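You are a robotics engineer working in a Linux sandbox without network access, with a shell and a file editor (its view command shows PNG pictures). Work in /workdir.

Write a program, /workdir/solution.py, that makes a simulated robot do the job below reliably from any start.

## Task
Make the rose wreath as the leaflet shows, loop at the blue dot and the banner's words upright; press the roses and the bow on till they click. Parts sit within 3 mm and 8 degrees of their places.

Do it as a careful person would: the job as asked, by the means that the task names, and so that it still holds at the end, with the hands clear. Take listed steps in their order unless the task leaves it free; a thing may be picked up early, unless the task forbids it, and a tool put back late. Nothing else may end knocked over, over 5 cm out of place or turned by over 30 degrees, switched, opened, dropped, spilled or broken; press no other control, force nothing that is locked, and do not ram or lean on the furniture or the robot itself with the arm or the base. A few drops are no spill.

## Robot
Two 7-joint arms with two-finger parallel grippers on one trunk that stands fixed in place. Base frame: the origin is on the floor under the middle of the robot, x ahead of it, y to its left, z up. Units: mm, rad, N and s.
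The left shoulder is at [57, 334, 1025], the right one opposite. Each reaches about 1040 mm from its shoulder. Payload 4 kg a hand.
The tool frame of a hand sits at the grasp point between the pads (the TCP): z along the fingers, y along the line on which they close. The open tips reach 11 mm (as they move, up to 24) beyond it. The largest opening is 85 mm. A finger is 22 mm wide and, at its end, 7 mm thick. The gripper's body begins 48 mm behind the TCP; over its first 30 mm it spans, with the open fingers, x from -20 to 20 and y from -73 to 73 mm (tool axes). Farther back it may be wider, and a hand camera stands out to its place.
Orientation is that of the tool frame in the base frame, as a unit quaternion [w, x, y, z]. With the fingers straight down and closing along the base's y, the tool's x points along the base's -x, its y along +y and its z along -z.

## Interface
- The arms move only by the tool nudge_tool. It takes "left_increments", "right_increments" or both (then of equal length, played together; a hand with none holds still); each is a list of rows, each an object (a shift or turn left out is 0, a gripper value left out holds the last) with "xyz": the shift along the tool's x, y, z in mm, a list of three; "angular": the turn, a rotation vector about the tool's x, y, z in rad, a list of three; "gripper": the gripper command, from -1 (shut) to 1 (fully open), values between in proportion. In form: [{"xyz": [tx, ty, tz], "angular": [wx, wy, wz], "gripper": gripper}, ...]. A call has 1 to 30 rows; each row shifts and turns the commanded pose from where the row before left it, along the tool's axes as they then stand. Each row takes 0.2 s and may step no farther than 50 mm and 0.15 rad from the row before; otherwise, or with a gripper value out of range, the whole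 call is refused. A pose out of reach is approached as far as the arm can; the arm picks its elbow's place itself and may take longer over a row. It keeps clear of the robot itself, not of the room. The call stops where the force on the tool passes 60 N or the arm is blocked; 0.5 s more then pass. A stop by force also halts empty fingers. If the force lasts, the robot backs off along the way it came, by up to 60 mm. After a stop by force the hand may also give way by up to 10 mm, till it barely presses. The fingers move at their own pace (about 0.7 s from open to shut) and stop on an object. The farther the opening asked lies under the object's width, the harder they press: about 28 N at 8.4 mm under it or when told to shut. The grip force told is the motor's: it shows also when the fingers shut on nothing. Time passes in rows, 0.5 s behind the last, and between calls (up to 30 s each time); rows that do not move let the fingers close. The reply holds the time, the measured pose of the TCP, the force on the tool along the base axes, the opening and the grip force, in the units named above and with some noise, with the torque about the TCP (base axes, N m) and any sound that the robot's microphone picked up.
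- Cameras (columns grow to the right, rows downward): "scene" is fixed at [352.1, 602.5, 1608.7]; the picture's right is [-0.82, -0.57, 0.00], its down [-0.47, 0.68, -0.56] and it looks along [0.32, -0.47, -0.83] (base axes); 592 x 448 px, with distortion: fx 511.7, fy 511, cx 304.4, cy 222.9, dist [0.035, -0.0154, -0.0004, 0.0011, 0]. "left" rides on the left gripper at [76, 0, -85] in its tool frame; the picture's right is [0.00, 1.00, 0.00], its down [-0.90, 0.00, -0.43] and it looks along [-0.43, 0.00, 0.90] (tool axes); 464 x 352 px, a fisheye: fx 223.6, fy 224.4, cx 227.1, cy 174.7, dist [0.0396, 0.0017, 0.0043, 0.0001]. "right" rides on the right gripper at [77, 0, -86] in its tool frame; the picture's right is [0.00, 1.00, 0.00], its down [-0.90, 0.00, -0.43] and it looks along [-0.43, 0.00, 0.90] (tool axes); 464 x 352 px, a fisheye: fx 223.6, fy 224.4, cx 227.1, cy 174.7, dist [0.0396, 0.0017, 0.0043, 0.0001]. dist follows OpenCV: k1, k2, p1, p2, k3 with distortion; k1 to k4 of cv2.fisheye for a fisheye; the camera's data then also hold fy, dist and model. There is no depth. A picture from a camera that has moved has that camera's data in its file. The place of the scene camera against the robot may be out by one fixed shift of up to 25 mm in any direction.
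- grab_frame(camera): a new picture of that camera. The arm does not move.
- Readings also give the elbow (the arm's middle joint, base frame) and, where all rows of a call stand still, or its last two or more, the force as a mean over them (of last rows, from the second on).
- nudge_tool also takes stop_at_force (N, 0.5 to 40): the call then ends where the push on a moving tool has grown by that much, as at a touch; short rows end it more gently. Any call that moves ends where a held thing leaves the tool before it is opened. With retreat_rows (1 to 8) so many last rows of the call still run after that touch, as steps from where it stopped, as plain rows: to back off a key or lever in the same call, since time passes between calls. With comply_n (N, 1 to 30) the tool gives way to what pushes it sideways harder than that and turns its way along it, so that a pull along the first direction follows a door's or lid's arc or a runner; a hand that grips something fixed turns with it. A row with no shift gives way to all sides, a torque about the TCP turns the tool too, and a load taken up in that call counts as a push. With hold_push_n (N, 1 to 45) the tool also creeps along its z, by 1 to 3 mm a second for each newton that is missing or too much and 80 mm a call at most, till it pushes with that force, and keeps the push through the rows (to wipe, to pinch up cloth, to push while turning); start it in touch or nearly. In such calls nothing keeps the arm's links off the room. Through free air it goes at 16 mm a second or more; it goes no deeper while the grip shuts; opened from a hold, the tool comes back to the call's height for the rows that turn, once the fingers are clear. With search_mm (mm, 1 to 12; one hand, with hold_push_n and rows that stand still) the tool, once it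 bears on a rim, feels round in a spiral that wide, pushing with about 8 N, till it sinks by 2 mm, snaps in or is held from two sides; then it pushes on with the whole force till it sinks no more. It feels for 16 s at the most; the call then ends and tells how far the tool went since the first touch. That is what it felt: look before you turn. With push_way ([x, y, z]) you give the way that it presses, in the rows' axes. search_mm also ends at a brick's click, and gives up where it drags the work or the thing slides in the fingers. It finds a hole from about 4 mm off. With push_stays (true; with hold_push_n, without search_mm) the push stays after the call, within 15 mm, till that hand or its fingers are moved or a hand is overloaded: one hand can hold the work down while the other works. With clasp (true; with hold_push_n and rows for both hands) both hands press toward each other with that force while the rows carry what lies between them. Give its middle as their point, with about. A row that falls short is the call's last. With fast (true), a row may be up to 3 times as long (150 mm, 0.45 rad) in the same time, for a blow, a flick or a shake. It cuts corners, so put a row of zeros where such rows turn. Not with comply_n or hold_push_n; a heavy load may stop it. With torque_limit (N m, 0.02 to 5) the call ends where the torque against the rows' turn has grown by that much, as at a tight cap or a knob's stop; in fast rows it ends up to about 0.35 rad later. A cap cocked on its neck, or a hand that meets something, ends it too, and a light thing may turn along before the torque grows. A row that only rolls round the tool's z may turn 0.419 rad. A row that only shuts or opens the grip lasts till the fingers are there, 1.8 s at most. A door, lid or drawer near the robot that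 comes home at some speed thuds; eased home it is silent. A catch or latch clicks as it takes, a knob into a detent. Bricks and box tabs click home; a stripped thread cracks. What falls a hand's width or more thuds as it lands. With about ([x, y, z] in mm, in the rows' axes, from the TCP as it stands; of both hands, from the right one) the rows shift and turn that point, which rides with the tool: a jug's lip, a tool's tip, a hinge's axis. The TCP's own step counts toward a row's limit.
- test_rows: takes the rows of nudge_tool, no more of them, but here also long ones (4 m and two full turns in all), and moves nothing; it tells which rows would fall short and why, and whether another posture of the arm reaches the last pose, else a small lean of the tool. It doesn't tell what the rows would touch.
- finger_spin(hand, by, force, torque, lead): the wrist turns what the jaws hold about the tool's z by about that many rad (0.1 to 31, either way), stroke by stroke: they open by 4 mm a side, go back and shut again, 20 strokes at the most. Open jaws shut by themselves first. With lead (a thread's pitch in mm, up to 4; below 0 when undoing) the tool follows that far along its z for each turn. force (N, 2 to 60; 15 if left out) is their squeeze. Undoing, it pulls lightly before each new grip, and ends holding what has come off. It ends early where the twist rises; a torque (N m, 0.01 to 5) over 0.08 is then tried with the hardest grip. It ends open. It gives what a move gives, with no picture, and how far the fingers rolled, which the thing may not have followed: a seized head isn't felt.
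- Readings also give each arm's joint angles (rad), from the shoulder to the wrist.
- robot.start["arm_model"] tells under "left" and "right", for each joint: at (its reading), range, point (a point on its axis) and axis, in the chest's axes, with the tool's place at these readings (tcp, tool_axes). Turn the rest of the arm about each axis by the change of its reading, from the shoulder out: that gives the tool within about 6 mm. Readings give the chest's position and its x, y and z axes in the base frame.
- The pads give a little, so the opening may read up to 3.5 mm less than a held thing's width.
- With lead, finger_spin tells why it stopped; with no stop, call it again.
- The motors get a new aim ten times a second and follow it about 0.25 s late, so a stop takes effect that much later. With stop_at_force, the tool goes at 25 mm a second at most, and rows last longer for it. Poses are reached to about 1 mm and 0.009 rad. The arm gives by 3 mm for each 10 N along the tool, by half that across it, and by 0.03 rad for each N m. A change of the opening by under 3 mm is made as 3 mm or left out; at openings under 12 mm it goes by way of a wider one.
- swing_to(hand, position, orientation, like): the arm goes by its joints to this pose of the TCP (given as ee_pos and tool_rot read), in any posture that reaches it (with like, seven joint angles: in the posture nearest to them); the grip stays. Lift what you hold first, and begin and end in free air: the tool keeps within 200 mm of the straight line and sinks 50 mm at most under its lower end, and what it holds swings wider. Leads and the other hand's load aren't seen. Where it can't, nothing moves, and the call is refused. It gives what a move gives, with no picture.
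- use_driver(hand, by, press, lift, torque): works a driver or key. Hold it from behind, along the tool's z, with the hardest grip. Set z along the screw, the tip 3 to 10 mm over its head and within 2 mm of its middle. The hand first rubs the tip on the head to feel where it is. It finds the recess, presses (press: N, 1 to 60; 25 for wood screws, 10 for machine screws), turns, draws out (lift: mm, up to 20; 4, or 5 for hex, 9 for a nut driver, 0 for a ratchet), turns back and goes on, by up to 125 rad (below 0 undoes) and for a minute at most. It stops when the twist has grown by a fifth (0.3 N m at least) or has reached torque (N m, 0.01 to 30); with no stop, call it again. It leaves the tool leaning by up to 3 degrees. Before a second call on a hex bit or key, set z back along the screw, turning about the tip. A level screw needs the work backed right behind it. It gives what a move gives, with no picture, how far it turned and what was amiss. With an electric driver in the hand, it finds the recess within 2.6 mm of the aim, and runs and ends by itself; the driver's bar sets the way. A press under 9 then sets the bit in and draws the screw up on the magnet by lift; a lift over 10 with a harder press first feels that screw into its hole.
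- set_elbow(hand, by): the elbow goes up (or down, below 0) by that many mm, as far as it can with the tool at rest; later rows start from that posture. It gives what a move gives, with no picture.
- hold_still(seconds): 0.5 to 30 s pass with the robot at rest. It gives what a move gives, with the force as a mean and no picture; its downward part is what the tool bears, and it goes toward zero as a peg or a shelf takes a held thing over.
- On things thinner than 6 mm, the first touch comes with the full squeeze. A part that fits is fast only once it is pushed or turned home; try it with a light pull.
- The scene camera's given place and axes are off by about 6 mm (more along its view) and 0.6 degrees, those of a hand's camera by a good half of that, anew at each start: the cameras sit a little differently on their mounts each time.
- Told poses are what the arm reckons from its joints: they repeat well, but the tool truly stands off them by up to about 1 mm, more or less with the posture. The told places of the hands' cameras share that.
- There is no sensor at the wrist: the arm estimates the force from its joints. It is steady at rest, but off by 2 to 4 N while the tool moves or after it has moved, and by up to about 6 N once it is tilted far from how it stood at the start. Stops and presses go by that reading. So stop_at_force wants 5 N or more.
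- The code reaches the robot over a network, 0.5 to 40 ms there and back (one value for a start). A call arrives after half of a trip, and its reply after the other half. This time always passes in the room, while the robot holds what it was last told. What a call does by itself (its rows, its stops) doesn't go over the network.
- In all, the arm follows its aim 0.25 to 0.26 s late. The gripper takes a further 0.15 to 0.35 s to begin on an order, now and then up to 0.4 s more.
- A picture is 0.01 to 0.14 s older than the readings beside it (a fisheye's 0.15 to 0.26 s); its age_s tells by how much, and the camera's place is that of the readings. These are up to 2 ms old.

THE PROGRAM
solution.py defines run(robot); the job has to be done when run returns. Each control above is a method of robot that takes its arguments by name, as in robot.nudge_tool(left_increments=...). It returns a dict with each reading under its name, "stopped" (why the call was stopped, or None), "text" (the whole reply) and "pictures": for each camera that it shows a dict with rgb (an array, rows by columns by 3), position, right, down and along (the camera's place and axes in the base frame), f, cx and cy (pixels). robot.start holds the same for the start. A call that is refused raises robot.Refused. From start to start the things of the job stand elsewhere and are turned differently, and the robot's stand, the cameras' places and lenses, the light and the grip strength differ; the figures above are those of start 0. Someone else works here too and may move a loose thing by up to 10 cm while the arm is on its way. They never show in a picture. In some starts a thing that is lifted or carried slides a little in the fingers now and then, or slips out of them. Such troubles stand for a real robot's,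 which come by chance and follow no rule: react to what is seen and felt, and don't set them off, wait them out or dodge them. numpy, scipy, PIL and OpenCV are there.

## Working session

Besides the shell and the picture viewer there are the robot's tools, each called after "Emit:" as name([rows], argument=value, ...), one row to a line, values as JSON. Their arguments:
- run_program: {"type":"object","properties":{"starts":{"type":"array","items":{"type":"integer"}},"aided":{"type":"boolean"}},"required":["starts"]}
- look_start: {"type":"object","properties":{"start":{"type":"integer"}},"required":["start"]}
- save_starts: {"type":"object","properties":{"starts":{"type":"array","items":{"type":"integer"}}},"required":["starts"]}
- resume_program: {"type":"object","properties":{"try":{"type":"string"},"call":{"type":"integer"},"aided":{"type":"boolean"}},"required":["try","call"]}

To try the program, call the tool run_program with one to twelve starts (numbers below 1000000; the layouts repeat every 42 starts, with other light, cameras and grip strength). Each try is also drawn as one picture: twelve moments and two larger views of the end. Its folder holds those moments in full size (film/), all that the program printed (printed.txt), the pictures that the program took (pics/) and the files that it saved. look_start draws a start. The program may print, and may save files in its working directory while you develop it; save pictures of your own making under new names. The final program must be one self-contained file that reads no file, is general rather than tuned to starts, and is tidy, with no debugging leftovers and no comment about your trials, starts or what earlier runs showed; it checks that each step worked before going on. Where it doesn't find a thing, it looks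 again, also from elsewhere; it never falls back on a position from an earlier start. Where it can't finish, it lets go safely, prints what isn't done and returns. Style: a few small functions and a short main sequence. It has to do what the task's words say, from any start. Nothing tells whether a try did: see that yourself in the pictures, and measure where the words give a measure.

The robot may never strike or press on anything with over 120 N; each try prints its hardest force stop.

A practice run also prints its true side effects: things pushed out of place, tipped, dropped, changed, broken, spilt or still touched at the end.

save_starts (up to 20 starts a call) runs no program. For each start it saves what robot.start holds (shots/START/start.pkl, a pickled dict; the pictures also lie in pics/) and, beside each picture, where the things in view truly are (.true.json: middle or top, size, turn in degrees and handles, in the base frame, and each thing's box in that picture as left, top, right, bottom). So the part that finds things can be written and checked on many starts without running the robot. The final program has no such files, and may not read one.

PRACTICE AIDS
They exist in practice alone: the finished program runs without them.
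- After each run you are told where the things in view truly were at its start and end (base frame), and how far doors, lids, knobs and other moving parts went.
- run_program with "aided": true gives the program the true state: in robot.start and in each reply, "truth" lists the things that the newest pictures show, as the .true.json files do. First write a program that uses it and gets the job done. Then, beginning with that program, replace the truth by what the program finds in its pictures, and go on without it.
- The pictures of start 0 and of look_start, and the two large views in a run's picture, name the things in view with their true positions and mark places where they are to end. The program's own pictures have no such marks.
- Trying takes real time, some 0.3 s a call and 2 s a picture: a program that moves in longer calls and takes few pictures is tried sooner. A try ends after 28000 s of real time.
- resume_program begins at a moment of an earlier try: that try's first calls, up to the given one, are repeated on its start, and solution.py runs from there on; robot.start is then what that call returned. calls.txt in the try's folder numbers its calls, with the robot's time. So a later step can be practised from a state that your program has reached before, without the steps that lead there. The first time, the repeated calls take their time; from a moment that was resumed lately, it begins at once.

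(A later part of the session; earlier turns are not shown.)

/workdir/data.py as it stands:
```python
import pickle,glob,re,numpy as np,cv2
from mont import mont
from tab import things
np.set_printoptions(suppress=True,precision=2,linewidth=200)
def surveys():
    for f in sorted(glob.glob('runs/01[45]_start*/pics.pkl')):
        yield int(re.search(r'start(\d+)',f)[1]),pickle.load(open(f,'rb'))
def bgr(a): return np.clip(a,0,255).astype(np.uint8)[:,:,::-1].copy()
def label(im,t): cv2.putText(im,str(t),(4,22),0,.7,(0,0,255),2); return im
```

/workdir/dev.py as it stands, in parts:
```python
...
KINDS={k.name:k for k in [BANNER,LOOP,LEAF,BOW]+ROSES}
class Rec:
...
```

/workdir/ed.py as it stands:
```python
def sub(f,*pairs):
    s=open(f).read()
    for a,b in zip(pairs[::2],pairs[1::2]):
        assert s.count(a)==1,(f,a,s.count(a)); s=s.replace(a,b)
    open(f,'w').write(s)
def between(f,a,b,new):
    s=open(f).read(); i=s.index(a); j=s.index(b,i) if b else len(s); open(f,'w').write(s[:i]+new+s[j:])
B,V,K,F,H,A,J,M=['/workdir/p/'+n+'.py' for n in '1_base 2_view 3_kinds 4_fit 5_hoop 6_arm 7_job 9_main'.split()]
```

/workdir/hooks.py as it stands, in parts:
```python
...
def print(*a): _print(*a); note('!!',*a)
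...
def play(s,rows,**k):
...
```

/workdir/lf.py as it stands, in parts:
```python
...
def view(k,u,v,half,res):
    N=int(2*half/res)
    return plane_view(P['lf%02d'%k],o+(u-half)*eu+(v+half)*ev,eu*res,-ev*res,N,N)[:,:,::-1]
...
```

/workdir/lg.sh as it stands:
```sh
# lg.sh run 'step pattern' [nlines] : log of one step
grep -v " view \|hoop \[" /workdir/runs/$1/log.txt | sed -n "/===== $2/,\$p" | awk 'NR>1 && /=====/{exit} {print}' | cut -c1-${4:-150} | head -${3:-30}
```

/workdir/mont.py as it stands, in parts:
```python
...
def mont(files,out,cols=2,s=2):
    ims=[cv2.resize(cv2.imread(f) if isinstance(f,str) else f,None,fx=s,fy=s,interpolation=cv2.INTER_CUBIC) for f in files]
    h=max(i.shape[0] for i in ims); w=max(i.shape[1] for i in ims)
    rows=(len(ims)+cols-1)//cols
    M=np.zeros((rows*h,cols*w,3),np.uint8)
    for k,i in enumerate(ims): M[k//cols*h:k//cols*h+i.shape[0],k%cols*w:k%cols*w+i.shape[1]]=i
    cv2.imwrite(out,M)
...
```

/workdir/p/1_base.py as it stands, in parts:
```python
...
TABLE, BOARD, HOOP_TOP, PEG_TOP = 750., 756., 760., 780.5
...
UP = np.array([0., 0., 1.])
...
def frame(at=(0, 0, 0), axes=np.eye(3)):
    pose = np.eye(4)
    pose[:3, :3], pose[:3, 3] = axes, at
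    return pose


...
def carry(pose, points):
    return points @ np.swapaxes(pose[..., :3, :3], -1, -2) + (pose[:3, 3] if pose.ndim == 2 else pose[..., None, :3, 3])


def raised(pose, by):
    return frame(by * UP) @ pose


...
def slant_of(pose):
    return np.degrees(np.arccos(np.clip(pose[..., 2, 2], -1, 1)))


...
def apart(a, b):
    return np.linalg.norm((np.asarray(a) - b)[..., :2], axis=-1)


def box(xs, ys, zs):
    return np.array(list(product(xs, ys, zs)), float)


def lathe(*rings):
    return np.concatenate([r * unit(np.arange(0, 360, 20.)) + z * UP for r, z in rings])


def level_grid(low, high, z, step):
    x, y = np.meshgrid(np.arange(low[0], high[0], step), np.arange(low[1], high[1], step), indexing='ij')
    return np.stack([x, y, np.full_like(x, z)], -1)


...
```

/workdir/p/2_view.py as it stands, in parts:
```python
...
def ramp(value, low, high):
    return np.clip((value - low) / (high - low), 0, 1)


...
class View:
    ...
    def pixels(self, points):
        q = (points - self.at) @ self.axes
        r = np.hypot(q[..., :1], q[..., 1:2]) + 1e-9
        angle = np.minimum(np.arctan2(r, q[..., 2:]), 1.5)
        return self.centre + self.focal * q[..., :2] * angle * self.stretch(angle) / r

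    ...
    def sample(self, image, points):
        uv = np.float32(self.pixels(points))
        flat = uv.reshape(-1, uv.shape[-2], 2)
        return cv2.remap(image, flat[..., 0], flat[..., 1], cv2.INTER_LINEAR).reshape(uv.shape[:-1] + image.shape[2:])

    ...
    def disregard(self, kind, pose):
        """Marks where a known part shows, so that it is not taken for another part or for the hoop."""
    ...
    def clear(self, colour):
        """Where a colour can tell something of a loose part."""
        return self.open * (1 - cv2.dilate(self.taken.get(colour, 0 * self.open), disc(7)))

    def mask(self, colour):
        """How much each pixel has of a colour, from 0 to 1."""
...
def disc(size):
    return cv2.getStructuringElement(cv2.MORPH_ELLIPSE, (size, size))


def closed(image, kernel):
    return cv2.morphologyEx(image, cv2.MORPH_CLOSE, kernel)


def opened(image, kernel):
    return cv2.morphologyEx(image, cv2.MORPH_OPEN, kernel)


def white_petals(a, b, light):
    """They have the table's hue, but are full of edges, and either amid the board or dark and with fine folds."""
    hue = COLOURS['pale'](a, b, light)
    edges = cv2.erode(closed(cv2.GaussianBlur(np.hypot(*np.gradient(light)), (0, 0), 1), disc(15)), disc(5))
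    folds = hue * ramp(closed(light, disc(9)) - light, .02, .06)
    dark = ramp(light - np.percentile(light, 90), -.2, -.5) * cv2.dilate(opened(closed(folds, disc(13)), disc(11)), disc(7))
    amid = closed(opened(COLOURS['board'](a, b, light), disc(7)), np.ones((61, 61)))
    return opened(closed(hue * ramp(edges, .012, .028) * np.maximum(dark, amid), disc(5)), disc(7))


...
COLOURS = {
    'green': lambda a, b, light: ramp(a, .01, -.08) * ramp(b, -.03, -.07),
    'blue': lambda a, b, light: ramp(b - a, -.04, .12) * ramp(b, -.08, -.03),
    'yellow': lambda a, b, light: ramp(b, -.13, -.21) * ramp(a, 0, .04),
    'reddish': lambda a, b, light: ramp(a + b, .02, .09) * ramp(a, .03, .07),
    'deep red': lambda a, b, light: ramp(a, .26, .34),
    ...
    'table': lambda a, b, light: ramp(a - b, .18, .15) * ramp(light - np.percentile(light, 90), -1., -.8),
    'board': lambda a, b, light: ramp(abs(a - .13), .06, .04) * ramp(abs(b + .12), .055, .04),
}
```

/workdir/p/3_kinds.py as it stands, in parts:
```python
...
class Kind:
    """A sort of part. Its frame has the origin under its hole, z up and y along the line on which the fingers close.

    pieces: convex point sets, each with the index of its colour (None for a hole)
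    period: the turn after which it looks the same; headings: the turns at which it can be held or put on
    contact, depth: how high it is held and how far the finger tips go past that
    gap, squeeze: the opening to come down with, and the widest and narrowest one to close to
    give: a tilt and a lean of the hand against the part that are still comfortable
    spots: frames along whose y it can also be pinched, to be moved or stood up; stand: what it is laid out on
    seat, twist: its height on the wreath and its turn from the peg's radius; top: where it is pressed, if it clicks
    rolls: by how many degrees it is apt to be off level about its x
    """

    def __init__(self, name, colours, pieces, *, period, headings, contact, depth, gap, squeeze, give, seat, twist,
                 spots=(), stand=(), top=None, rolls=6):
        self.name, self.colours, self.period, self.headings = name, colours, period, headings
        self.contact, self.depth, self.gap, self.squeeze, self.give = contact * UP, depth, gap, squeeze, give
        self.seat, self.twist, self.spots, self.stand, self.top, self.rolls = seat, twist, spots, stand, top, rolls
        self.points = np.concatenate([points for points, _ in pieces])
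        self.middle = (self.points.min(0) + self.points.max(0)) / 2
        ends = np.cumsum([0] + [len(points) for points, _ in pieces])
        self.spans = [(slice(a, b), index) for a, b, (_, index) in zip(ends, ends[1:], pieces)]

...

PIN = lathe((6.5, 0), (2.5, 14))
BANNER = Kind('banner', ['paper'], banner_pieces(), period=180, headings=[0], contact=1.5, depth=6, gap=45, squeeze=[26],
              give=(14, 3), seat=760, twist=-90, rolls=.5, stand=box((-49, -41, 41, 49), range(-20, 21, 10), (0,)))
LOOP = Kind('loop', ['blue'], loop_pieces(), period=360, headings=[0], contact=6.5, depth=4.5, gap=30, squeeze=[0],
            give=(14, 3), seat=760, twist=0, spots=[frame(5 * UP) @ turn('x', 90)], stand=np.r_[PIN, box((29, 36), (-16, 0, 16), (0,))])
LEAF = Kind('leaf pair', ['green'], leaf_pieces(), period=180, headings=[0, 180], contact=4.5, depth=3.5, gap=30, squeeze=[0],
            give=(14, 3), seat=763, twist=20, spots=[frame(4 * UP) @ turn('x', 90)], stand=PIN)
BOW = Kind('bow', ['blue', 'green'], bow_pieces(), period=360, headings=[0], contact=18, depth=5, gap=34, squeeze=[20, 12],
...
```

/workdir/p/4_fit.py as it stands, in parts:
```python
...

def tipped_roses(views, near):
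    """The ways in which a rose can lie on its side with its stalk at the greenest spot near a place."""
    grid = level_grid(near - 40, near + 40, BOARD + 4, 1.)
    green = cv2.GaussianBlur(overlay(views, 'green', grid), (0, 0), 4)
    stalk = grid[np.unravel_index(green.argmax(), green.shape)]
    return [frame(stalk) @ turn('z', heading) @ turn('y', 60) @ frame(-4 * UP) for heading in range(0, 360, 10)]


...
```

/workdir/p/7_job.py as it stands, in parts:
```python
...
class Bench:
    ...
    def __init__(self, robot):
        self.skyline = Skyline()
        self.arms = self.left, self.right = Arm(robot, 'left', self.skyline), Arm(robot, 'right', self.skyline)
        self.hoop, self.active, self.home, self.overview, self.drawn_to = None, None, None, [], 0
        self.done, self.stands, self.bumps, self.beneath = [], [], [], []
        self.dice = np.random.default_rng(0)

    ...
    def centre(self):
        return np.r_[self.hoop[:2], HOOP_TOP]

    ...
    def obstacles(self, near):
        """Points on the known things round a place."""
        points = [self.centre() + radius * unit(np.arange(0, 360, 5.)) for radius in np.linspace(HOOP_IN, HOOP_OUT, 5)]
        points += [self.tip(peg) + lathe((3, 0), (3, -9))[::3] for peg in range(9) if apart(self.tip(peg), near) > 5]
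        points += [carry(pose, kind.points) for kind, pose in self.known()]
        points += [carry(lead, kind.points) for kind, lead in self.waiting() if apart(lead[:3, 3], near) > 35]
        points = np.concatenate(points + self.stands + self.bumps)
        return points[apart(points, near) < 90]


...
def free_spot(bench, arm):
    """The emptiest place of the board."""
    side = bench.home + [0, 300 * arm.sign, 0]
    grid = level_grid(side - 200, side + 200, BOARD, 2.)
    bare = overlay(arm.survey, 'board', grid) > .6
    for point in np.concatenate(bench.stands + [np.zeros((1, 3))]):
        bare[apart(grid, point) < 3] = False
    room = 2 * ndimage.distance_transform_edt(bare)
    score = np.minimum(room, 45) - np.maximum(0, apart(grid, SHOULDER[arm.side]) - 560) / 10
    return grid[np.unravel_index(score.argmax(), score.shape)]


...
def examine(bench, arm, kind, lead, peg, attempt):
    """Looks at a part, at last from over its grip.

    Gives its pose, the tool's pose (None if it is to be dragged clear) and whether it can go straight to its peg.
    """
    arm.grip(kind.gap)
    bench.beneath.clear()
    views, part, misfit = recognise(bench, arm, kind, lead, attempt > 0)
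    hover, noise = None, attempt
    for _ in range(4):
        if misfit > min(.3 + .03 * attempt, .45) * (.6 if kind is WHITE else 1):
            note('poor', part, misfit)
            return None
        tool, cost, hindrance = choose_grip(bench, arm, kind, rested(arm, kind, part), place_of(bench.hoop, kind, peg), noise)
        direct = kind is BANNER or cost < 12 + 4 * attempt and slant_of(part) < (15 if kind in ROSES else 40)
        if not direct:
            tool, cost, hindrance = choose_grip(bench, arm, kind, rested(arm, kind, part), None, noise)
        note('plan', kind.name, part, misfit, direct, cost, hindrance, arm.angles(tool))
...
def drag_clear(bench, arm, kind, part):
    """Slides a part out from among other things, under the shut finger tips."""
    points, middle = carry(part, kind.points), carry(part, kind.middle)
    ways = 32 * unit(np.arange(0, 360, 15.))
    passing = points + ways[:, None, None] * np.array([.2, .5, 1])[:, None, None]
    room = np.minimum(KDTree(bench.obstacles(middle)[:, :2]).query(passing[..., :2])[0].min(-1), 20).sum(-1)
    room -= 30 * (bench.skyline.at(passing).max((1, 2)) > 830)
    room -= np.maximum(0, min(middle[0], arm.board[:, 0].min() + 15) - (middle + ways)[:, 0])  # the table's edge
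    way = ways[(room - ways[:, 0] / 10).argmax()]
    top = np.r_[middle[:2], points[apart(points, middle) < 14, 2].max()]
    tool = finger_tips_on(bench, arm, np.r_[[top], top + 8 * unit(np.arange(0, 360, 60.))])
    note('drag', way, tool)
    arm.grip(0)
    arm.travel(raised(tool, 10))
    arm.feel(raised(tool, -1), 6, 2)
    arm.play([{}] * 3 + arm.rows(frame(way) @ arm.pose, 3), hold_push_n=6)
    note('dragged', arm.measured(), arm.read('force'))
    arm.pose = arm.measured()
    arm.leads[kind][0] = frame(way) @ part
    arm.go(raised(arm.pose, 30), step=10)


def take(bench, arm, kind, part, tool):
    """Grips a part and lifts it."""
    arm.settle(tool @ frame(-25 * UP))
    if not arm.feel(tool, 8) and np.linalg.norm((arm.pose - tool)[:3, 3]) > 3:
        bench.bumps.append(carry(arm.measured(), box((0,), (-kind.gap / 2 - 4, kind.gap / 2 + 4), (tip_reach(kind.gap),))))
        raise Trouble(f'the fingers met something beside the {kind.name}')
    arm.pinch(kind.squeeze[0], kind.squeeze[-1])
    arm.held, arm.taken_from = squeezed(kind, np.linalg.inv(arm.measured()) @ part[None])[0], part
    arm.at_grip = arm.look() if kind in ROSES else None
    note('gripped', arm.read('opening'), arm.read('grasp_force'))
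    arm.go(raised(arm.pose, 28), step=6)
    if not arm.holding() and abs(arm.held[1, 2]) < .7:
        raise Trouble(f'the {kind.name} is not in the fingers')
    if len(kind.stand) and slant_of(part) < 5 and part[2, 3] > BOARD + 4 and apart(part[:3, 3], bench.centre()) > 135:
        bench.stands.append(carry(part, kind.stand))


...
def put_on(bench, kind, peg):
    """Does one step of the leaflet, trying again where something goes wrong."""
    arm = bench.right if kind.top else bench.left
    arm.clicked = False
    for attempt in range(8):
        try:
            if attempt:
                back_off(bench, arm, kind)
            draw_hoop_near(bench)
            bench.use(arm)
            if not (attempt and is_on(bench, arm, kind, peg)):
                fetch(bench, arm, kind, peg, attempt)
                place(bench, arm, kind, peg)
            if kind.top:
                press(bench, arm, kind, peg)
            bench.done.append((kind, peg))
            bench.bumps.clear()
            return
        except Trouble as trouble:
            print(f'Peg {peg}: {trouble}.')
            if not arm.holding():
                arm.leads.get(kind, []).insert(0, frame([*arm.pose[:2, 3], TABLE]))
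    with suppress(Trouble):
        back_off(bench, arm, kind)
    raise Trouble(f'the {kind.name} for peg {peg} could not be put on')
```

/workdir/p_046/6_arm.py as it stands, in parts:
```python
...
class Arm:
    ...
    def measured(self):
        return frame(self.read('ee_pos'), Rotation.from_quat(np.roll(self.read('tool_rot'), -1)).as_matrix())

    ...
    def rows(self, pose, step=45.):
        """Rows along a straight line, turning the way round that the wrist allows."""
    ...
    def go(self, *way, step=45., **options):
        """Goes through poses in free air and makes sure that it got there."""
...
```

Emit:
run_program(starts=[26,18,19])

```text
start 26: the program ran to its end; ended at 561 s after 319 calls; force stops 0; side effects: none; picture: runs/047_start26/film.png
truly, at the start (base frame, mm): wreath hoop middle [591.0, 10.0, 765.0], turned -95.0 degrees; greeting banner middle [677.0, 298.0, 769.0], turned -91.0 degrees; hanging loop middle [582.0, 210.0, 769.0], turned 179.0 degrees; leaf pair middle [469.0, 393.0, 768.0], turned -91.0 degrees; leaf pair middle [467.0, 301.0, 768.0], turned -91.0 degrees; leaf pair middle [466.0, 209.0, 768.0], turned -91.0 degrees; leaf pair middle [527.0, 392.0, 768.0], turned -91.0 degrees; leaf pair middle [525.0, 300.0, 768.0], turned -91.0 degrees; leaf pair middle [524.0, 208.0, 768.0], turned -91.0 degrees; leaf pair middle [585.0, 391.0, 768.0], turned -91.0 degrees; leaf pair middle [583.0, 299.0, 768.0], turned -91.0 degrees; wreath rose middle [585.0, -306.0, 774.0], turned -124.0 degrees; wreath rose middle [518.0, -224.0, 774.0], turned 147.0 degrees; wreath rose middle [701.0, -281.0, 774.0], turned 93.0 degrees; wreath rose middle [457.0, -361.0, 774.0], turned 179.0 degrees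; wreath rose middle [594.0, -416.0, 774.0], turned 4.0 degrees
truly, at the end (base frame, mm): wreath hoop middle [591.0, 10.0, 765.0], turned -95.0 degrees; greeting banner middle [608.0, 9.0, 761.0], turned -94.0 degrees; hanging loop middle [561.0, 195.0, 761.0], turned -157.0 degrees; leaf pair middle [465.0, 404.0, 768.0], turned -91.0 degrees; leaf pair middle [464.0, 312.0, 768.0], turned -91.0 degrees; leaf pair middle [463.0, 220.0, 768.0], turned -91.0 degrees; leaf pair middle [523.0, 403.0, 768.0], turned -91.0 degrees; leaf pair middle [522.0, 311.0, 768.0], turned -91.0 degrees; leaf pair middle [520.0, 219.0, 768.0], turned -90.0 degrees; leaf pair middle [581.0, 402.0, 768.0], turned -91.0 degrees; leaf pair middle [580.0, 311.0, 768.0], turned -91.0 degrees; wreath rose middle [585.0, -306.0, 774.0], turned -124.0 degrees; wreath rose middle [518.0, -224.0, 774.0], turned 147.0 degrees; wreath rose middle [701.0, -281.0, 774.0], turned 93.0 degrees; wreath rose middle [457.0, -361.0, 774.0], turned 179.0 degrees; wreath rose middle [594.0, -416.0, 774.0], turned 4.0 degrees
Peg 0: the left arm was stopped: TEST DROP.
Peg 0: the fingers met something beside the loop.
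Peg 0: the fingers met something beside the loop.
Peg 0: the fingers met something beside the loop.
Peg 0: the fingers met something beside the loop.
Peg 0: the fingers met something beside the loop.
Peg 0: the left arm did not get to [562. 191. 814.].
Peg 0: the fingers met something beside the loop.
Stopped: the loop for peg 0 could not be put on.
Not done: loop on peg 0, leaf pair on peg 1, leaf pair on peg 2, leaf pair on peg 3, leaf pair on peg 4, leaf pair on peg 5, leaf pair on peg 6, leaf pair on peg 7, leaf pair on peg 8

start 18: the program ran to its end; ended at 669 s after 384 calls; force stops 0; side effects: none; picture: runs/047_start18/film.png
truly, at the start (base frame, mm): wreath hoop middle [675.0, -77.0, 765.0], turned -92.0 degrees; greeting banner middle [735.0, 205.0, 769.0], turned -90.0 degrees; hanging loop middle [641.0, 116.0, 769.0], turned 180.0 degrees; leaf pair middle [525.0, 297.0, 768.0], turned -90.0 degrees; leaf pair middle [525.0, 205.0, 768.0], turned -90.0 degrees; leaf pair middle [525.0, 113.0, 768.0], turned -90.0 degrees; leaf pair middle [583.0, 297.0, 768.0], turned -90.0 degrees; leaf pair middle [583.0, 205.0, 768.0], turned -90.0 degrees; leaf pair middle [583.0, 113.0, 768.0], turned -90.0 degrees; leaf pair middle [641.0, 297.0, 768.0], turned -90.0 degrees; leaf pair middle [641.0, 205.0, 768.0], turned -90.0 degrees; wreath rose middle [646.0, -357.0, 774.0], turned -17.0 degrees; wreath rose middle [520.0, -312.0, 774.0], turned -158.0 degrees; wreath rose middle [819.0, -376.0, 765.0], turned 46.0 degrees; wreath rose middle [586.0, -521.0, 774.0], turned -140.0 degrees; wreath rose middle [670.0, -486.0, 774.0], turned -67.0 degrees
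truly, at the end (base frame, mm): wreath hoop middle [602.0, -79.0, 765.0], turned -92.0 degrees; greeting banner middle [618.0, -79.0, 761.0], turned -93.0 degrees; hanging loop middle [713.0, -84.0, 765.0], turned -92.0 degrees; leaf pair middle [676.0, -22.0, 767.0], turned -123.0 degrees; leaf pair middle [586.0, 235.0, 760.0], turned -93.0 degrees; leaf pair middle [593.0, 135.0, 768.0], turned -93.0 degrees; leaf pair middle [661.0, 315.0, 768.0], turned -93.0 degrees; leaf pair middle [656.0, 223.0, 768.0], turned -93.0 degrees; leaf pair middle [651.0, 131.0, 768.0], turned -93.0 degrees; leaf pair middle [719.0, 311.0, 768.0], turned -93.0 degrees; leaf pair middle [714.0, 220.0, 768.0], turned -93.0 degrees; wreath rose middle [646.0, -357.0, 774.0], turned -17.0 degrees; wreath rose middle [520.0, -312.0, 774.0], turned -158.0 degrees; wreath rose middle [819.0, -376.0, 765.0], turned 46.0 degrees; wreath rose middle [586.0, -521.0, 774.0], turned -140.0 degrees; wreath rose middle [670.0, -486.0, 774.0], turned -67.0 degrees
Peg 0: the left arm was stopped: TEST DROP.
Peg 2: the left arm was stopped: TEST DROP.
Peg 2: the fingers met something beside the leaf pair.
Peg 2: the fingers met something beside the leaf pair.
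Peg 2: the fingers met something beside the leaf pair.
Peg 2: the fingers met something beside the leaf pair.
Peg 2: the fingers met something beside the leaf pair.
Peg 2: the left arm did not get to [585. 234. 820.].
Peg 2: the fingers met something beside the leaf pair.
Stopped: the leaf pair for peg 2 could not be put on.
Not done: leaf pair on peg 2, leaf pair on peg 3, leaf pair on peg 4, leaf pair on peg 5, leaf pair on peg 6, leaf pair on peg 7, leaf pair on peg 8

start 19: the program ran to its end; ended at 1446 s after 793 calls; force stops 0; side effects: none; picture: runs/047_start19/film.png
truly, at the start (base frame, mm): wreath hoop middle [623.0, -47.0, 765.0], turned -91.0 degrees; greeting banner middle [740.0, 244.0, 769.0], turned -93.0 degrees; hanging loop middle [641.0, 160.0, 769.0], turned 177.0 degrees; leaf pair middle [535.0, 348.0, 768.0], turned -93.0 degrees; leaf pair middle [530.0, 256.0, 768.0], turned -93.0 degrees; leaf pair middle [525.0, 164.0, 768.0], turned -93.0 degrees; leaf pair middle [593.0, 344.0, 768.0], turned -93.0 degrees; leaf pair middle [588.0, 252.0, 768.0], turned -93.0 degrees; leaf pair middle [583.0, 161.0, 768.0], turned -93.0 degrees; leaf pair middle [651.0, 341.0, 768.0], turned -93.0 degrees; leaf pair middle [646.0, 249.0, 768.0], turned -93.0 degrees; wreath rose middle [672.0, -344.0, 774.0], turned -65.0 degrees; wreath rose middle [543.0, -211.0, 774.0], turned -23.0 degrees; wreath rose middle [749.0, -362.0, 774.0], turned 30.0 degrees; wreath rose middle [562.0, -512.0, 765.0], turned -156.0 degrees; wreath rose middle [595.0, -382.0, 774.0], turned 84.0 degrees
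truly, at the end (base frame, mm): wreath hoop middle [624.0, -46.0, 765.0], turned -91.0 degrees; greeting banner middle [640.0, -46.0, 761.0], turned -91.0 degrees; hanging loop middle [736.0, -48.0, 765.0], turned -91.0 degrees; leaf pair middle [538.0, 300.0, 760.0], turned -98.0 degrees; leaf pair middle [517.0, 216.0, 768.0], turned -93.0 degrees; leaf pair middle [513.0, 124.0, 768.0], turned -93.0 degrees; leaf pair middle [696.0, 12.0, 767.0], turned -121.0 degrees; leaf pair middle [575.0, 213.0, 768.0], turned -93.0 degrees; leaf pair middle [570.0, 121.0, 768.0], turned -93.0 degrees; leaf pair middle [642.0, 45.0, 767.0], turned 99.0 degrees; leaf pair middle [632.0, 209.0, 768.0], turned -72.0 degrees; wreath rose middle [672.0, -344.0, 774.0], turned -65.0 degrees; wreath rose middle [543.0, -211.0, 774.0], turned -23.0 degrees; wreath rose middle [749.0, -362.0, 774.0], turned 30.0 degrees; wreath rose middle [562.0, -512.0, 765.0], turned -156.0 degrees; wreath rose middle [595.0, -382.0, 774.0], turned 84.0 degrees
Peg 0: the left arm was stopped: TEST DROP.
Peg 0: the fingers met something beside the loop.
Peg 0: the left arm was stopped: stopped in row 6 (left hand): the held thing left the tool; the commanded pose is now the measured one.
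Peg 1: the left arm was stopped: TEST DROP.
Peg 1: the fingers met something beside the leaf pair.
Peg 1: the left arm did not get to [631. 336. 818.].
Peg 1: the fingers met something beside the leaf pair.
Peg 1: the left arm did not get to [598. 317. 818.].
Peg 2: the left arm was stopped: TEST DROP.
Peg 3: the left arm was stopped: TEST DROP.
Peg 3: the fingers met something beside the leaf pair.
Peg 3: the fingers met something beside the leaf pair.
Peg 3: the fingers met something beside the leaf pair.
Peg 3: the fingers met something beside the leaf pair.
Peg 3: the fingers met something beside the leaf pair.
Peg 3: the fingers met something beside the leaf pair.
Peg 3: the fingers met something beside the leaf pair.
Stopped: the leaf pair for peg 3 could not be put on.
Not done: leaf pair on peg 3, leaf pair on peg 4, leaf pair on peg 5, leaf pair on peg 6, leaf pair on peg 7, leaf pair on peg 8
```

```bash
cd /workdir && sh lg.sh 047_start26 'loop' 42 170 | grep -v check; sh lg.sh 047_start18 'leaf pair 2' 36 170 | grep -v check
```

```text
c66 ===== loop 0 t 92.40
c69 first <582.4 228.9 763.8|-90.8 0.1 0.2> 0.08
c69 plan loop <582.4 228.9 763.8|-90.8 0.1 0.2> 0.08 True 0.26 0.00 [89.2 -5.0 0.1]
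c71 plan loop <582.1 228.9 763.7|-90.7 -0.0 0.0> 0.08 True 0.23 0.00 [89.3 -5.0 0.1]
c74 gripped 16.10 29.40
c75 !! Peg 0: the left arm was stopped: TEST DROP.
c85 first <557.2 217.7 759.0|-88.8 4.6 -6.0> 0.49
c92 tries (0.083, 91) (0.086, 91) (0.456, 91) (0.461, 91) (0.462, 91) (0.495, 44) (0.502, 142) (0.503, 40)
c92 plan loop <563.6 216.2 763.5|-107.8 -9.1 91.9> 0.08 False 15.45 0.00 [72.5 0.3 -2.1]
c94 plan loop <563.4 216.1 762.9|-107.8 -9.8 90.7> 0.17 False 15.13 0.00 [72.3 0.0 -0.7]
c97    event stopped in row 7 (left hand): the force on the tool changed by as much as was asked; the commanded pose now lies on the row's line, as far along as the tool 
c97 !! Peg 0: the fingers met something beside the loop.
c107 first <558.6 217.4 754.8|-117.1 5.0 -1.2> 0.57
c114 tries (0.099, 93) (0.102, 93) (0.105, 92) (0.107, 92) (0.109, 92) (0.112, 92) (0.141, 91) (0.208, 83)
c114 plan loop <563.3 215.9 762.0|-107.9 -12.0 93.3> 0.10 False 26.74 9.64 [73.3 16.2 -8.3]
c114 drag [-8.3 -30.9 0.0] <552.6 199.8 805.6|-152.8 0.0 -180.0>
c118 dragged <545.8 168.6 805.9|-152.9 0.3 -179.8> [-0.1 1.1 7.1]
c122 first <545.3 217.7 758.2|-66.8 5.6 0.0> 0.47
c128 tries (0.086, 89) (0.087, 89) (0.106, 89) (0.149, 90) (0.384, 90) (0.404, 89) (0.496, 40) (0.505, 40)
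c128 plan loop <551.0 217.9 763.4|-90.6 -7.5 89.5> 0.09 False 18.10 1.96 [89.2 22.5 0.2]
c130 plan loop <550.7 217.9 763.1|-90.5 -7.3 89.3> 0.12 False 17.39 2.16 [89.3 22.7 0.4]
c132    event stopped in row 5 (left hand): the force on the tool changed by as much as was asked; the commanded pose now lies on the row's line, as far along as the tool
c132 !! Peg 0: the fingers met something beside the loop.
c142 first <544.9 218.4 754.3|-70.2 5.4 -4.0> 0.51
c149 tries (0.117, 91) (0.437, 95) (0.444, 94) (0.456, 93) (0.46, 93) (0.46, 94) (0.464, 93) (0.476, 45)
c149 plan loop <551.2 218.0 762.8|-90.7 -8.6 91.2> 0.12 False 30.53 14.96 [89.2 -28.7 -0.8]
c151 plan loop <551.1 217.9 762.9|-90.6 -8.6 89.8> 0.15 False 30.07 14.80 [89.4 -28.6 0.4]
c154    event stopped in row 7 (left hand): the force on the tool changed by as much as was asked; the commanded pose now lies on the row's line, as far along as the tool
c154 !! Peg 0: the fingers met something beside the loop.
c164 first <545.3 217.3 751.8|-71.1 1.6 -3.9> 0.54
c171 tries (0.109, 91) (0.463, 96) (0.475, 95) (0.484, 45) (0.499, 139) (0.51, 94) (0.513, 94) (0.517, 94)
c171 plan loop <551.3 217.9 763.2|-90.6 -8.0 91.2> 0.11 False 46.50 30.93 [89.6 2.0 -1.2]
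c171 drag [-0.0 -32.0 0.0] <545.8 199.2 804.8|-150.5 0.0 -180.0>
c175 dragged <546.8 167.9 806.0|-150.3 0.4 -179.9> [0.3 3.2 6.4]
c179 first <545.8 215.2 763.2|-65.3 0.2 1.6> 0.06
c185 tries (0.054, 15) (0.054, 16) (0.055, 16) (0.055, 17) (0.056, 17) (0.129, 3) (0.161, 167) (0.162, 167)
c185 plan loop <548.6 215.9 757.3|-68.7 -4.8 15.7> 0.05 False 26.49 22.65 [115.1 18.7 -5.5]
c185 drag [-0.0 -32.0 0.0] <554.0 198.1 793.4|74.6 0.0 180.0>
c150 ===== leaf pair 2 t 225.70
c153 first <523.4 203.9 762.8|89.5 0.6 -0.2> 0.06
c153 plan leaf pair <523.4 203.9 762.8|89.5 0.6 -0.2> 0.06 True 0.25 0.00 [89.5 0.0 0.0]
c155 plan leaf pair <523.8 204.2 762.3|89.7 -0.0 -0.0> 0.08 True 0.00 0.00 [89.7 0.0 0.0]
c158 gripped 16.00 35.70
c159 !! Peg 2: the left arm was stopped: TEST DROP.
c169 first <511.7 210.6 747.6|88.0 4.7 -13.4> 0.34
c176 tries (0.111, 55) (0.112, 55) (0.113, 55) (0.306, 126) (0.307, 126) (0.312, 125) (0.313, 125) (0.313, 126)
c176 plan leaf pair <516.6 208.2 760.2|-92.3 0.2 55.6> 0.11 False 22.57 0.00 [87.8 0.8 14.4]
c178 plan leaf pair <516.4 208.3 760.6|-92.4 -0.3 55.7> 0.18 False 21.38 0.00 [87.5 0.3 14.3]
c180    event stopped in row 6 (left hand): the force on the tool changed by as much as was asked; the commanded pose now lies on the row's line, as far along as the tool
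c180 !! Peg 2: the fingers met something beside the leaf pair.
c190 first <511.8 209.1 751.7|87.8 -0.1 3.2> 0.19
c196 tries (0.264, 54) (0.267, 54) (0.273, 54) (0.644, 121) (0.669, 122) (0.679, 124) (0.682, 74) (0.687, 123)
c196 untangle <510.8 208.8 760.0|87.7 0.0 -0.0> <510.8 208.8 760.0|87.7 0.0 -0.0> 0.65 0.26
c196 plan leaf pair <515.8 208.6 760.0|87.7 0.4 -54.1> 0.26 False 44.08 19.01 [87.7 0.2 15.9]
c196 drag [8.3 30.9 0.0] <512.8 208.7 794.5|72.7 0.0 180.0>
c199    event stopped in row 7 (left hand): the force on the tool changed by as much as was asked; the commanded pose now lies on the row's line, as far along as the tool
c200 dragged <522.3 239.7 784.0|72.8 -0.2 -180.0> [0.7 -2.4 -1.0]
c204 first <512.7 215.6 761.0|79.8 -3.4 -0.1> 0.06
c211 tries (0.062, 5) (0.063, 4) (0.065, 2) (0.065, 3) (0.065, 178) (0.066, 1) (0.066, 178) (0.067, 0)
c211 plan leaf pair <511.2 213.1 753.1|-100.0 0.0 -5.8> 0.06 True 19.74 18.57 [80.0 -9.8 1.7]
c213 plan leaf pair <511.7 212.2 756.0|-100.0 -0.0 0.0> 0.11 True 20.88 20.81 [80.0 -14.8 2.6]
c216    event stopped in row 6 (left hand): the force on the tool changed by as much as was asked; the commanded pose now lies on the row's line, as far along as the tool
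c216 !! Peg 2: the fingers met something beside the leaf pair.
c226 first <509.9 212.8 757.2|79.8 0.8 0.7> 0.06
c232 tries (0.062, 5) (0.062, 7) (0.062, 9) (0.063, 4) (0.066, 3) (0.067, 1) (0.067, 2) (0.069, 0)
c232 plan leaf pair <509.9 213.0 753.7|-100.1 -0.5 -7.7> 0.06 False 39.50 35.10 [79.4 5.2 3.8]
c234 plan leaf pair <511.1 212.8 755.9|-100.3 -0.0 -0.0> 0.09 False 32.30 31.93 [79.7 9.8 -1.8]
c236    event stopped in row 6 (left hand): the force on the tool changed by as much as was asked; the commanded pose now lies on the row's line, as far along as the tool
c236 !! Peg 2: the fingers met something beside the leaf pair.
c246 first <509.2 212.9 757.1|79.8 1.8 0.1> 0.05
```

```bash
cd /workdir && python - <<'E'
from dev import *
A=[]
for run,calls in (('047_start26',(92,94,114,128,171,185)),('047_start18',(176,178,196,211,213,234)),):
    R=Rec(run)
    for c in calls:
        f=min([f for f in R.fits if f[6]==c],key=lambda f:f[5][1]); p=f[5][0]
        for i in f[2][:1]+f[2][-1:]:
            v=R.v(i); u=v.pixels(p[:3,3]); im=cv2.resize(cv2.getRectSubPix(v.rgb,(130,130),tuple(map(float,u))),None,fx=2,fy=2,interpolation=cv2.INTER_CUBIC)
            A.append(label(bgr(im),'c%d'%c))
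mont(A,'v/a.png',6,1)
E
grep -h "drag\|event\|!!\|=====" runs/047_start18/log.txt | cut -c1-130 | tail -32
```

```text
c180 !! Peg 2: the fingers met something beside the leaf pair.
c196 drag [8.3 30.9 0.0] <512.8 208.7 794.5|72.7 0.0 180.0>
c199    event stopped in row 7 (left hand): the force on the tool changed by as much as was asked; the commanded pose now lies on 
c200 dragged <522.3 239.7 784.0|72.8 -0.2 -180.0> [0.7 -2.4 -1.0]
c216    event stopped in row 6 (left hand): the force on the tool changed by as much as was asked; the commanded pose now lies on 
c216 !! Peg 2: the fingers met something beside the leaf pair.
c236    event stopped in row 6 (left hand): the force on the tool changed by as much as was asked; the commanded pose now lies on 
c236 !! Peg 2: the fingers met something beside the leaf pair.
c252 drag [-0.0 -32.0 0.0] <513.0 203.7 786.7|79.7 5.0 180.0>
c255    event stopped in row 5 (left hand): the force on the tool changed by as much as was asked; the commanded pose now lies on 
c256 dragged <513.3 170.7 781.6|79.6 4.9 179.7> [-0.1 1.2 3.4]
c267 drag [27.7 16.0 0.0] <512.1 212.3 783.9|4.6 0.0 180.0>
c270    event stopped in row 6 (left hand): the force on the tool changed by as much as was asked; the commanded pose now lies on 
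c271 dragged <540.6 228.6 787.6|4.4 -0.2 180.0> [-1.1 -0.3 6.2]
c288    event stopped in row 4 (left hand): the force on the tool changed by as much as was asked; the commanded pose now lies on 
c288 !! Peg 2: the fingers met something beside the leaf pair.
c305 drag [22.6 -22.6 0.0] <532.5 227.3 785.1|-105.2 0.0 180.0>
c308    event stopped in row 7 (left hand): the force on the tool changed by as much as was asked; the commanded pose now lies on 
c309 dragged <554.4 205.4 787.8|-105.0 0.1 179.9> [-4.5 0.3 6.2]
c320 drag [27.7 16.0 0.0] <556.0 211.0 786.5|-165.0 10.0 180.0>
c323    event stopped in row 6 (left hand): the force on the tool changed by as much as was asked; the commanded pose now lies on 
c324 dragged <584.6 226.1 791.6|-164.9 9.9 -180.0> [-0.5 -1.7 -0.3]
c338    event stopped in row 4 (left hand): the force on the tool changed by as much as was asked; the commanded pose now lies on 
c338 !! Peg 2: the fingers met something beside the leaf pair.
c354 drag [22.6 22.6 0.0] <562.9 214.6 786.5|89.8 15.0 180.0>
c357    event stopped in row 7 (left hand): the force on the tool changed by as much as was asked; the commanded pose now lies on 
c358 dragged <585.4 233.5 789.5|89.5 15.0 179.8> [-5.3 -3.4 9.9]
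c359 !! Peg 2: the left arm did not get to [585. 234. 820.].
c380    event stopped in row 6 (left hand): the force on the tool changed by as much as was asked; the commanded pose now lies on 
c380 !! Peg 2: the fingers met something beside the leaf pair.
c382 !! Stopped: the leaf pair for peg 2 could not be put on.
c382 !! Not done: leaf pair on peg 2, leaf pair on peg 3, leaf pair on peg 4, leaf pair on peg 5, leaf pair on peg 6, leaf pair on
```

View /workdir/v/a.png

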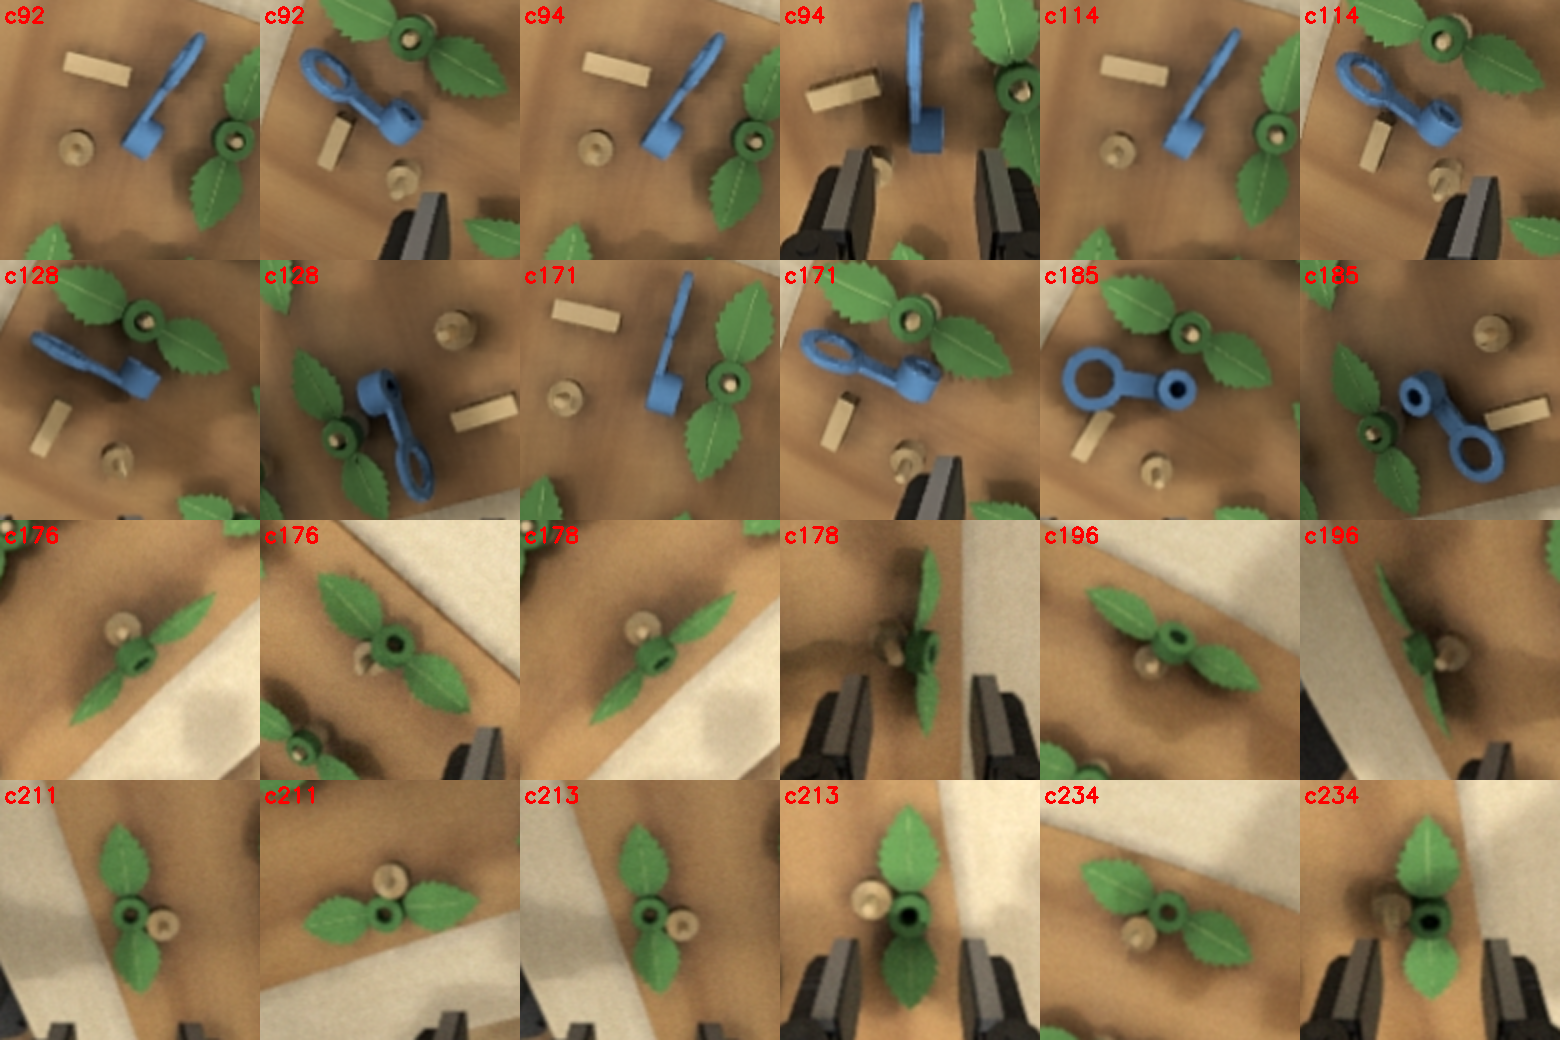

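```bash
cd /workdir && cat > t41.py <<'E'
from dev import *
A=[]
for run,calls in (('047_start26',(92,185)),('047_start18',(176,211)),('047_start19',None),('045_start26',(215,))):
    R=Rec(run)
    if calls is None: calls=sorted({f[6] for f in R.fits if f[0] in('identify','<listcomp>') and len(f[2])==4})[1:12:4]
    for c in calls:
        f=min([f for f in R.fits if f[6]==c],key=lambda f:f[5][1]); p=f[5][0]; kind=KINDS[f[1]]
        V=[R.v(i) for i in f[2]]; m=carry(p,kind.middle); g=level_grid(m-60,m+60,762,.6)
        for v in V[:2]:
            A.append(label(bgr(v.sample(v.rgb,g)),'c%d'%c))
            red,green,blue=np.moveaxis(cv2.GaussianBlur(v.rgb,(0,0),.7),-1,0); L=red+green+blue+6; a=(red-green)/L; b=(blue-green)/L
            A.append(np.uint8(np.clip(v.sample(np.float32(np.dstack([a*1500]*3)),g),0,255)))
            A.append(np.uint8(255*v.sample(np.dstack([v.mask('board')]*3),g)))
mont(A,'v/a.png',6,1)
E
python t41.py
```

```text
(no output)
```

View /workdir/v/a.png

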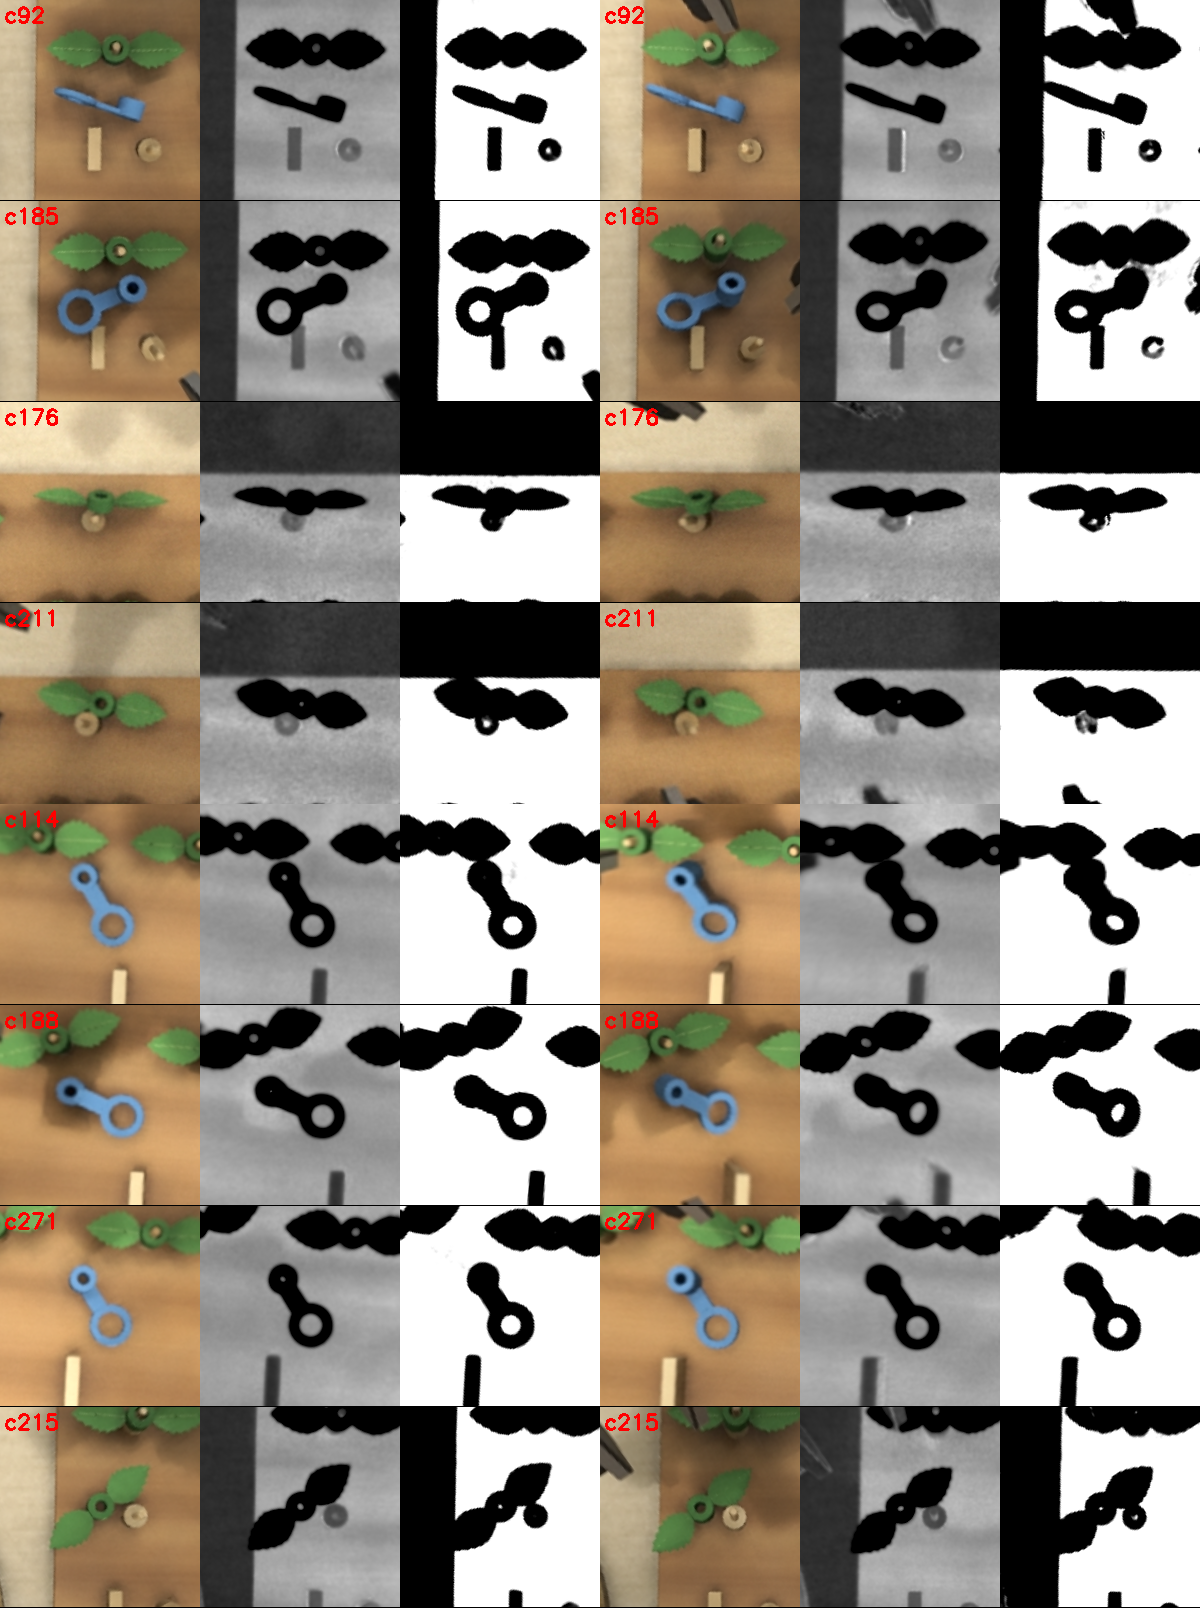

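```bash
cd /workdir && python - <<'E'
from ed import *
sub(V,"def white_petals(a, b, light):",'''def amid_board(*shares):
    return closed(opened(COLOURS['board'](*shares), disc(7)), np.ones((61, 61)))


def white_petals(a, b, light):''',
"""    amid = closed(opened(COLOURS['board'](a, b, light), disc(7)), np.ones((61, 61)))
    return opened(closed(hue * ramp(edges, .012, .028) * np.maximum(dark, amid), disc(5)), disc(7))
""","""    return opened(closed(hue * ramp(edges, .012, .028) * np.maximum(dark, amid_board(a, b, light)), disc(5)), disc(7))
""",
"""ramp(abs(b + .12), .055, .04),
""","""ramp(abs(b + .12), .055, .04),
    'clutter': lambda *shares: (1 - COLOURS['board'](*shares)) * np.maximum(amid_board(*shares), 1 - COLOURS['pale'](*shares)),
""")
sub(F,"def tipped_roses(",'''def clutter_round(kind, views, pose):
    """Points on whatever else shows round a part, such as the pins of the board; they rise toward the middle of each patch."""
    grid = level_grid(pose[:3, 3] - 80, pose[:3, 3] + 80, BOARD + 7, 2.)
    votes = sum(view.sample(cv2.erode(deepcopy(view).disregard(kind, pose).bare, disc(5)) * (view.mask('clutter') - .35), grid) for view in views)
    inside = ndimage.distance_transform_edt(opened(closed(np.uint8(votes > 0), disc(3)), disc(3)))
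    return (grid + 2.5 * np.minimum(inside - 1, 3)[..., None] * UP)[(inside > 0) & (inside < 4)]


def tipped_roses(''')
sub(K,"; stand: what it is laid out on","","spots=(), stand=(), top=None","spots=(), top=None","self.spots, self.stand, self.top, self.rolls = seat, twist, spots, stand, top, rolls","self.spots, self.top, self.rolls = seat, twist, spots, top, rolls",
"PIN = lathe((6.5, 0), (2.5, 14))\n","",", stand=box((-49, -41, 41, 49), range(-20, 21, 10), (0,)))",")",", stand=np.r_[PIN, box((29, 36), (-16, 0, 16), (0,))])",")",", stand=PIN)",")")
sub(J,"self.done, self.stands, self.bumps, self.beneath = [], [], [], []","self.done, self.clutter, self.bumps, self.beneath = [], [], [], []",
"points + self.stands + self.bumps","points + self.clutter + self.bumps",
"""    for point in np.concatenate(bench.stands + [np.zeros((1, 3))]):
        bare[apart(grid, point) < 3] = False
""","",
"""    if len(kind.stand) and slant_of(part) < 5 and part[2, 3] > BOARD + 4 and apart(part[:3, 3], bench.centre()) > 135:
        bench.stands.append(carry(part, kind.stand))
""","",
"""    hover, noise = None, attempt
""","""    bench.clutter = [clutter_round(kind, views, part)] if len(views) > 1 else []
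    hover, noise = None, attempt
""",
"""    arm.pose = arm.measured()
    arm.leads[kind][0] = frame(way) @ part
    arm.go(raised(arm.pose, 30), step=10)
""","""    arm.play(arm.rows(raised(arm.pose, 35), 10))
    arm.pose = arm.measured()
    arm.leads[kind][0] = frame(way) @ part
    bench.bumps.clear()
""",
"""    points, middle = carry(part, kind.points), carry(part, kind.middle)
    ways =""","""    points, middle = carry(part, kind.points), carry(part, kind.middle)
    bench.bumps.clear()
    ways =""","""    arm.leads[kind][0] = frame(way) @ part
    bench.bumps.clear()
""","""    arm.leads[kind][0] = frame(way) @ part
""",
"""            bench.bumps.clear()
            return
""","""            bench.clutter, bench.bumps = [], []
            return
""")
E
cat > t42.py <<'E'
from dev import *
import time
A=[]
for run in ('047_start26','047_start18','047_start19','045_start26','044_start14','044_start111','045_start33','044_start13'):
    R=Rec(run)
    calls=sorted({f[6] for f in R.fits if f[0] in('identify','<listcomp>') and len(f[2])==4 and f[5][1]<.25})
    for c in calls[::max(1,len(calls)//4)][:4]:
        f=min([f for f in R.fits if f[6]==c],key=lambda f:f[5][1]); p=f[5][0]; kind=KINDS[f[1]]
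        V=[R.v(i) for i in f[2]]; m=p[:3,3]; g=level_grid(m-80,m+80,762,.8); t=time.time()
        P=clutter_round(kind,V,p); im=bgr(V[0].sample(V[0].rgb,g)).copy()
        for q in P: cv2.circle(im,tuple(int(x) for x in ((q-m+80)/.8)[1::-1]),0,(255,0,255) if q[2]<766 else (0,255,255),1)
        A.append(label(im,'%s %d %d'%(run[9:],c,len(P))))
print(time.time()-t)
mont(A,'v/a.png',8,1)
E
python t42.py
```

```text
0.15763092041015625
```

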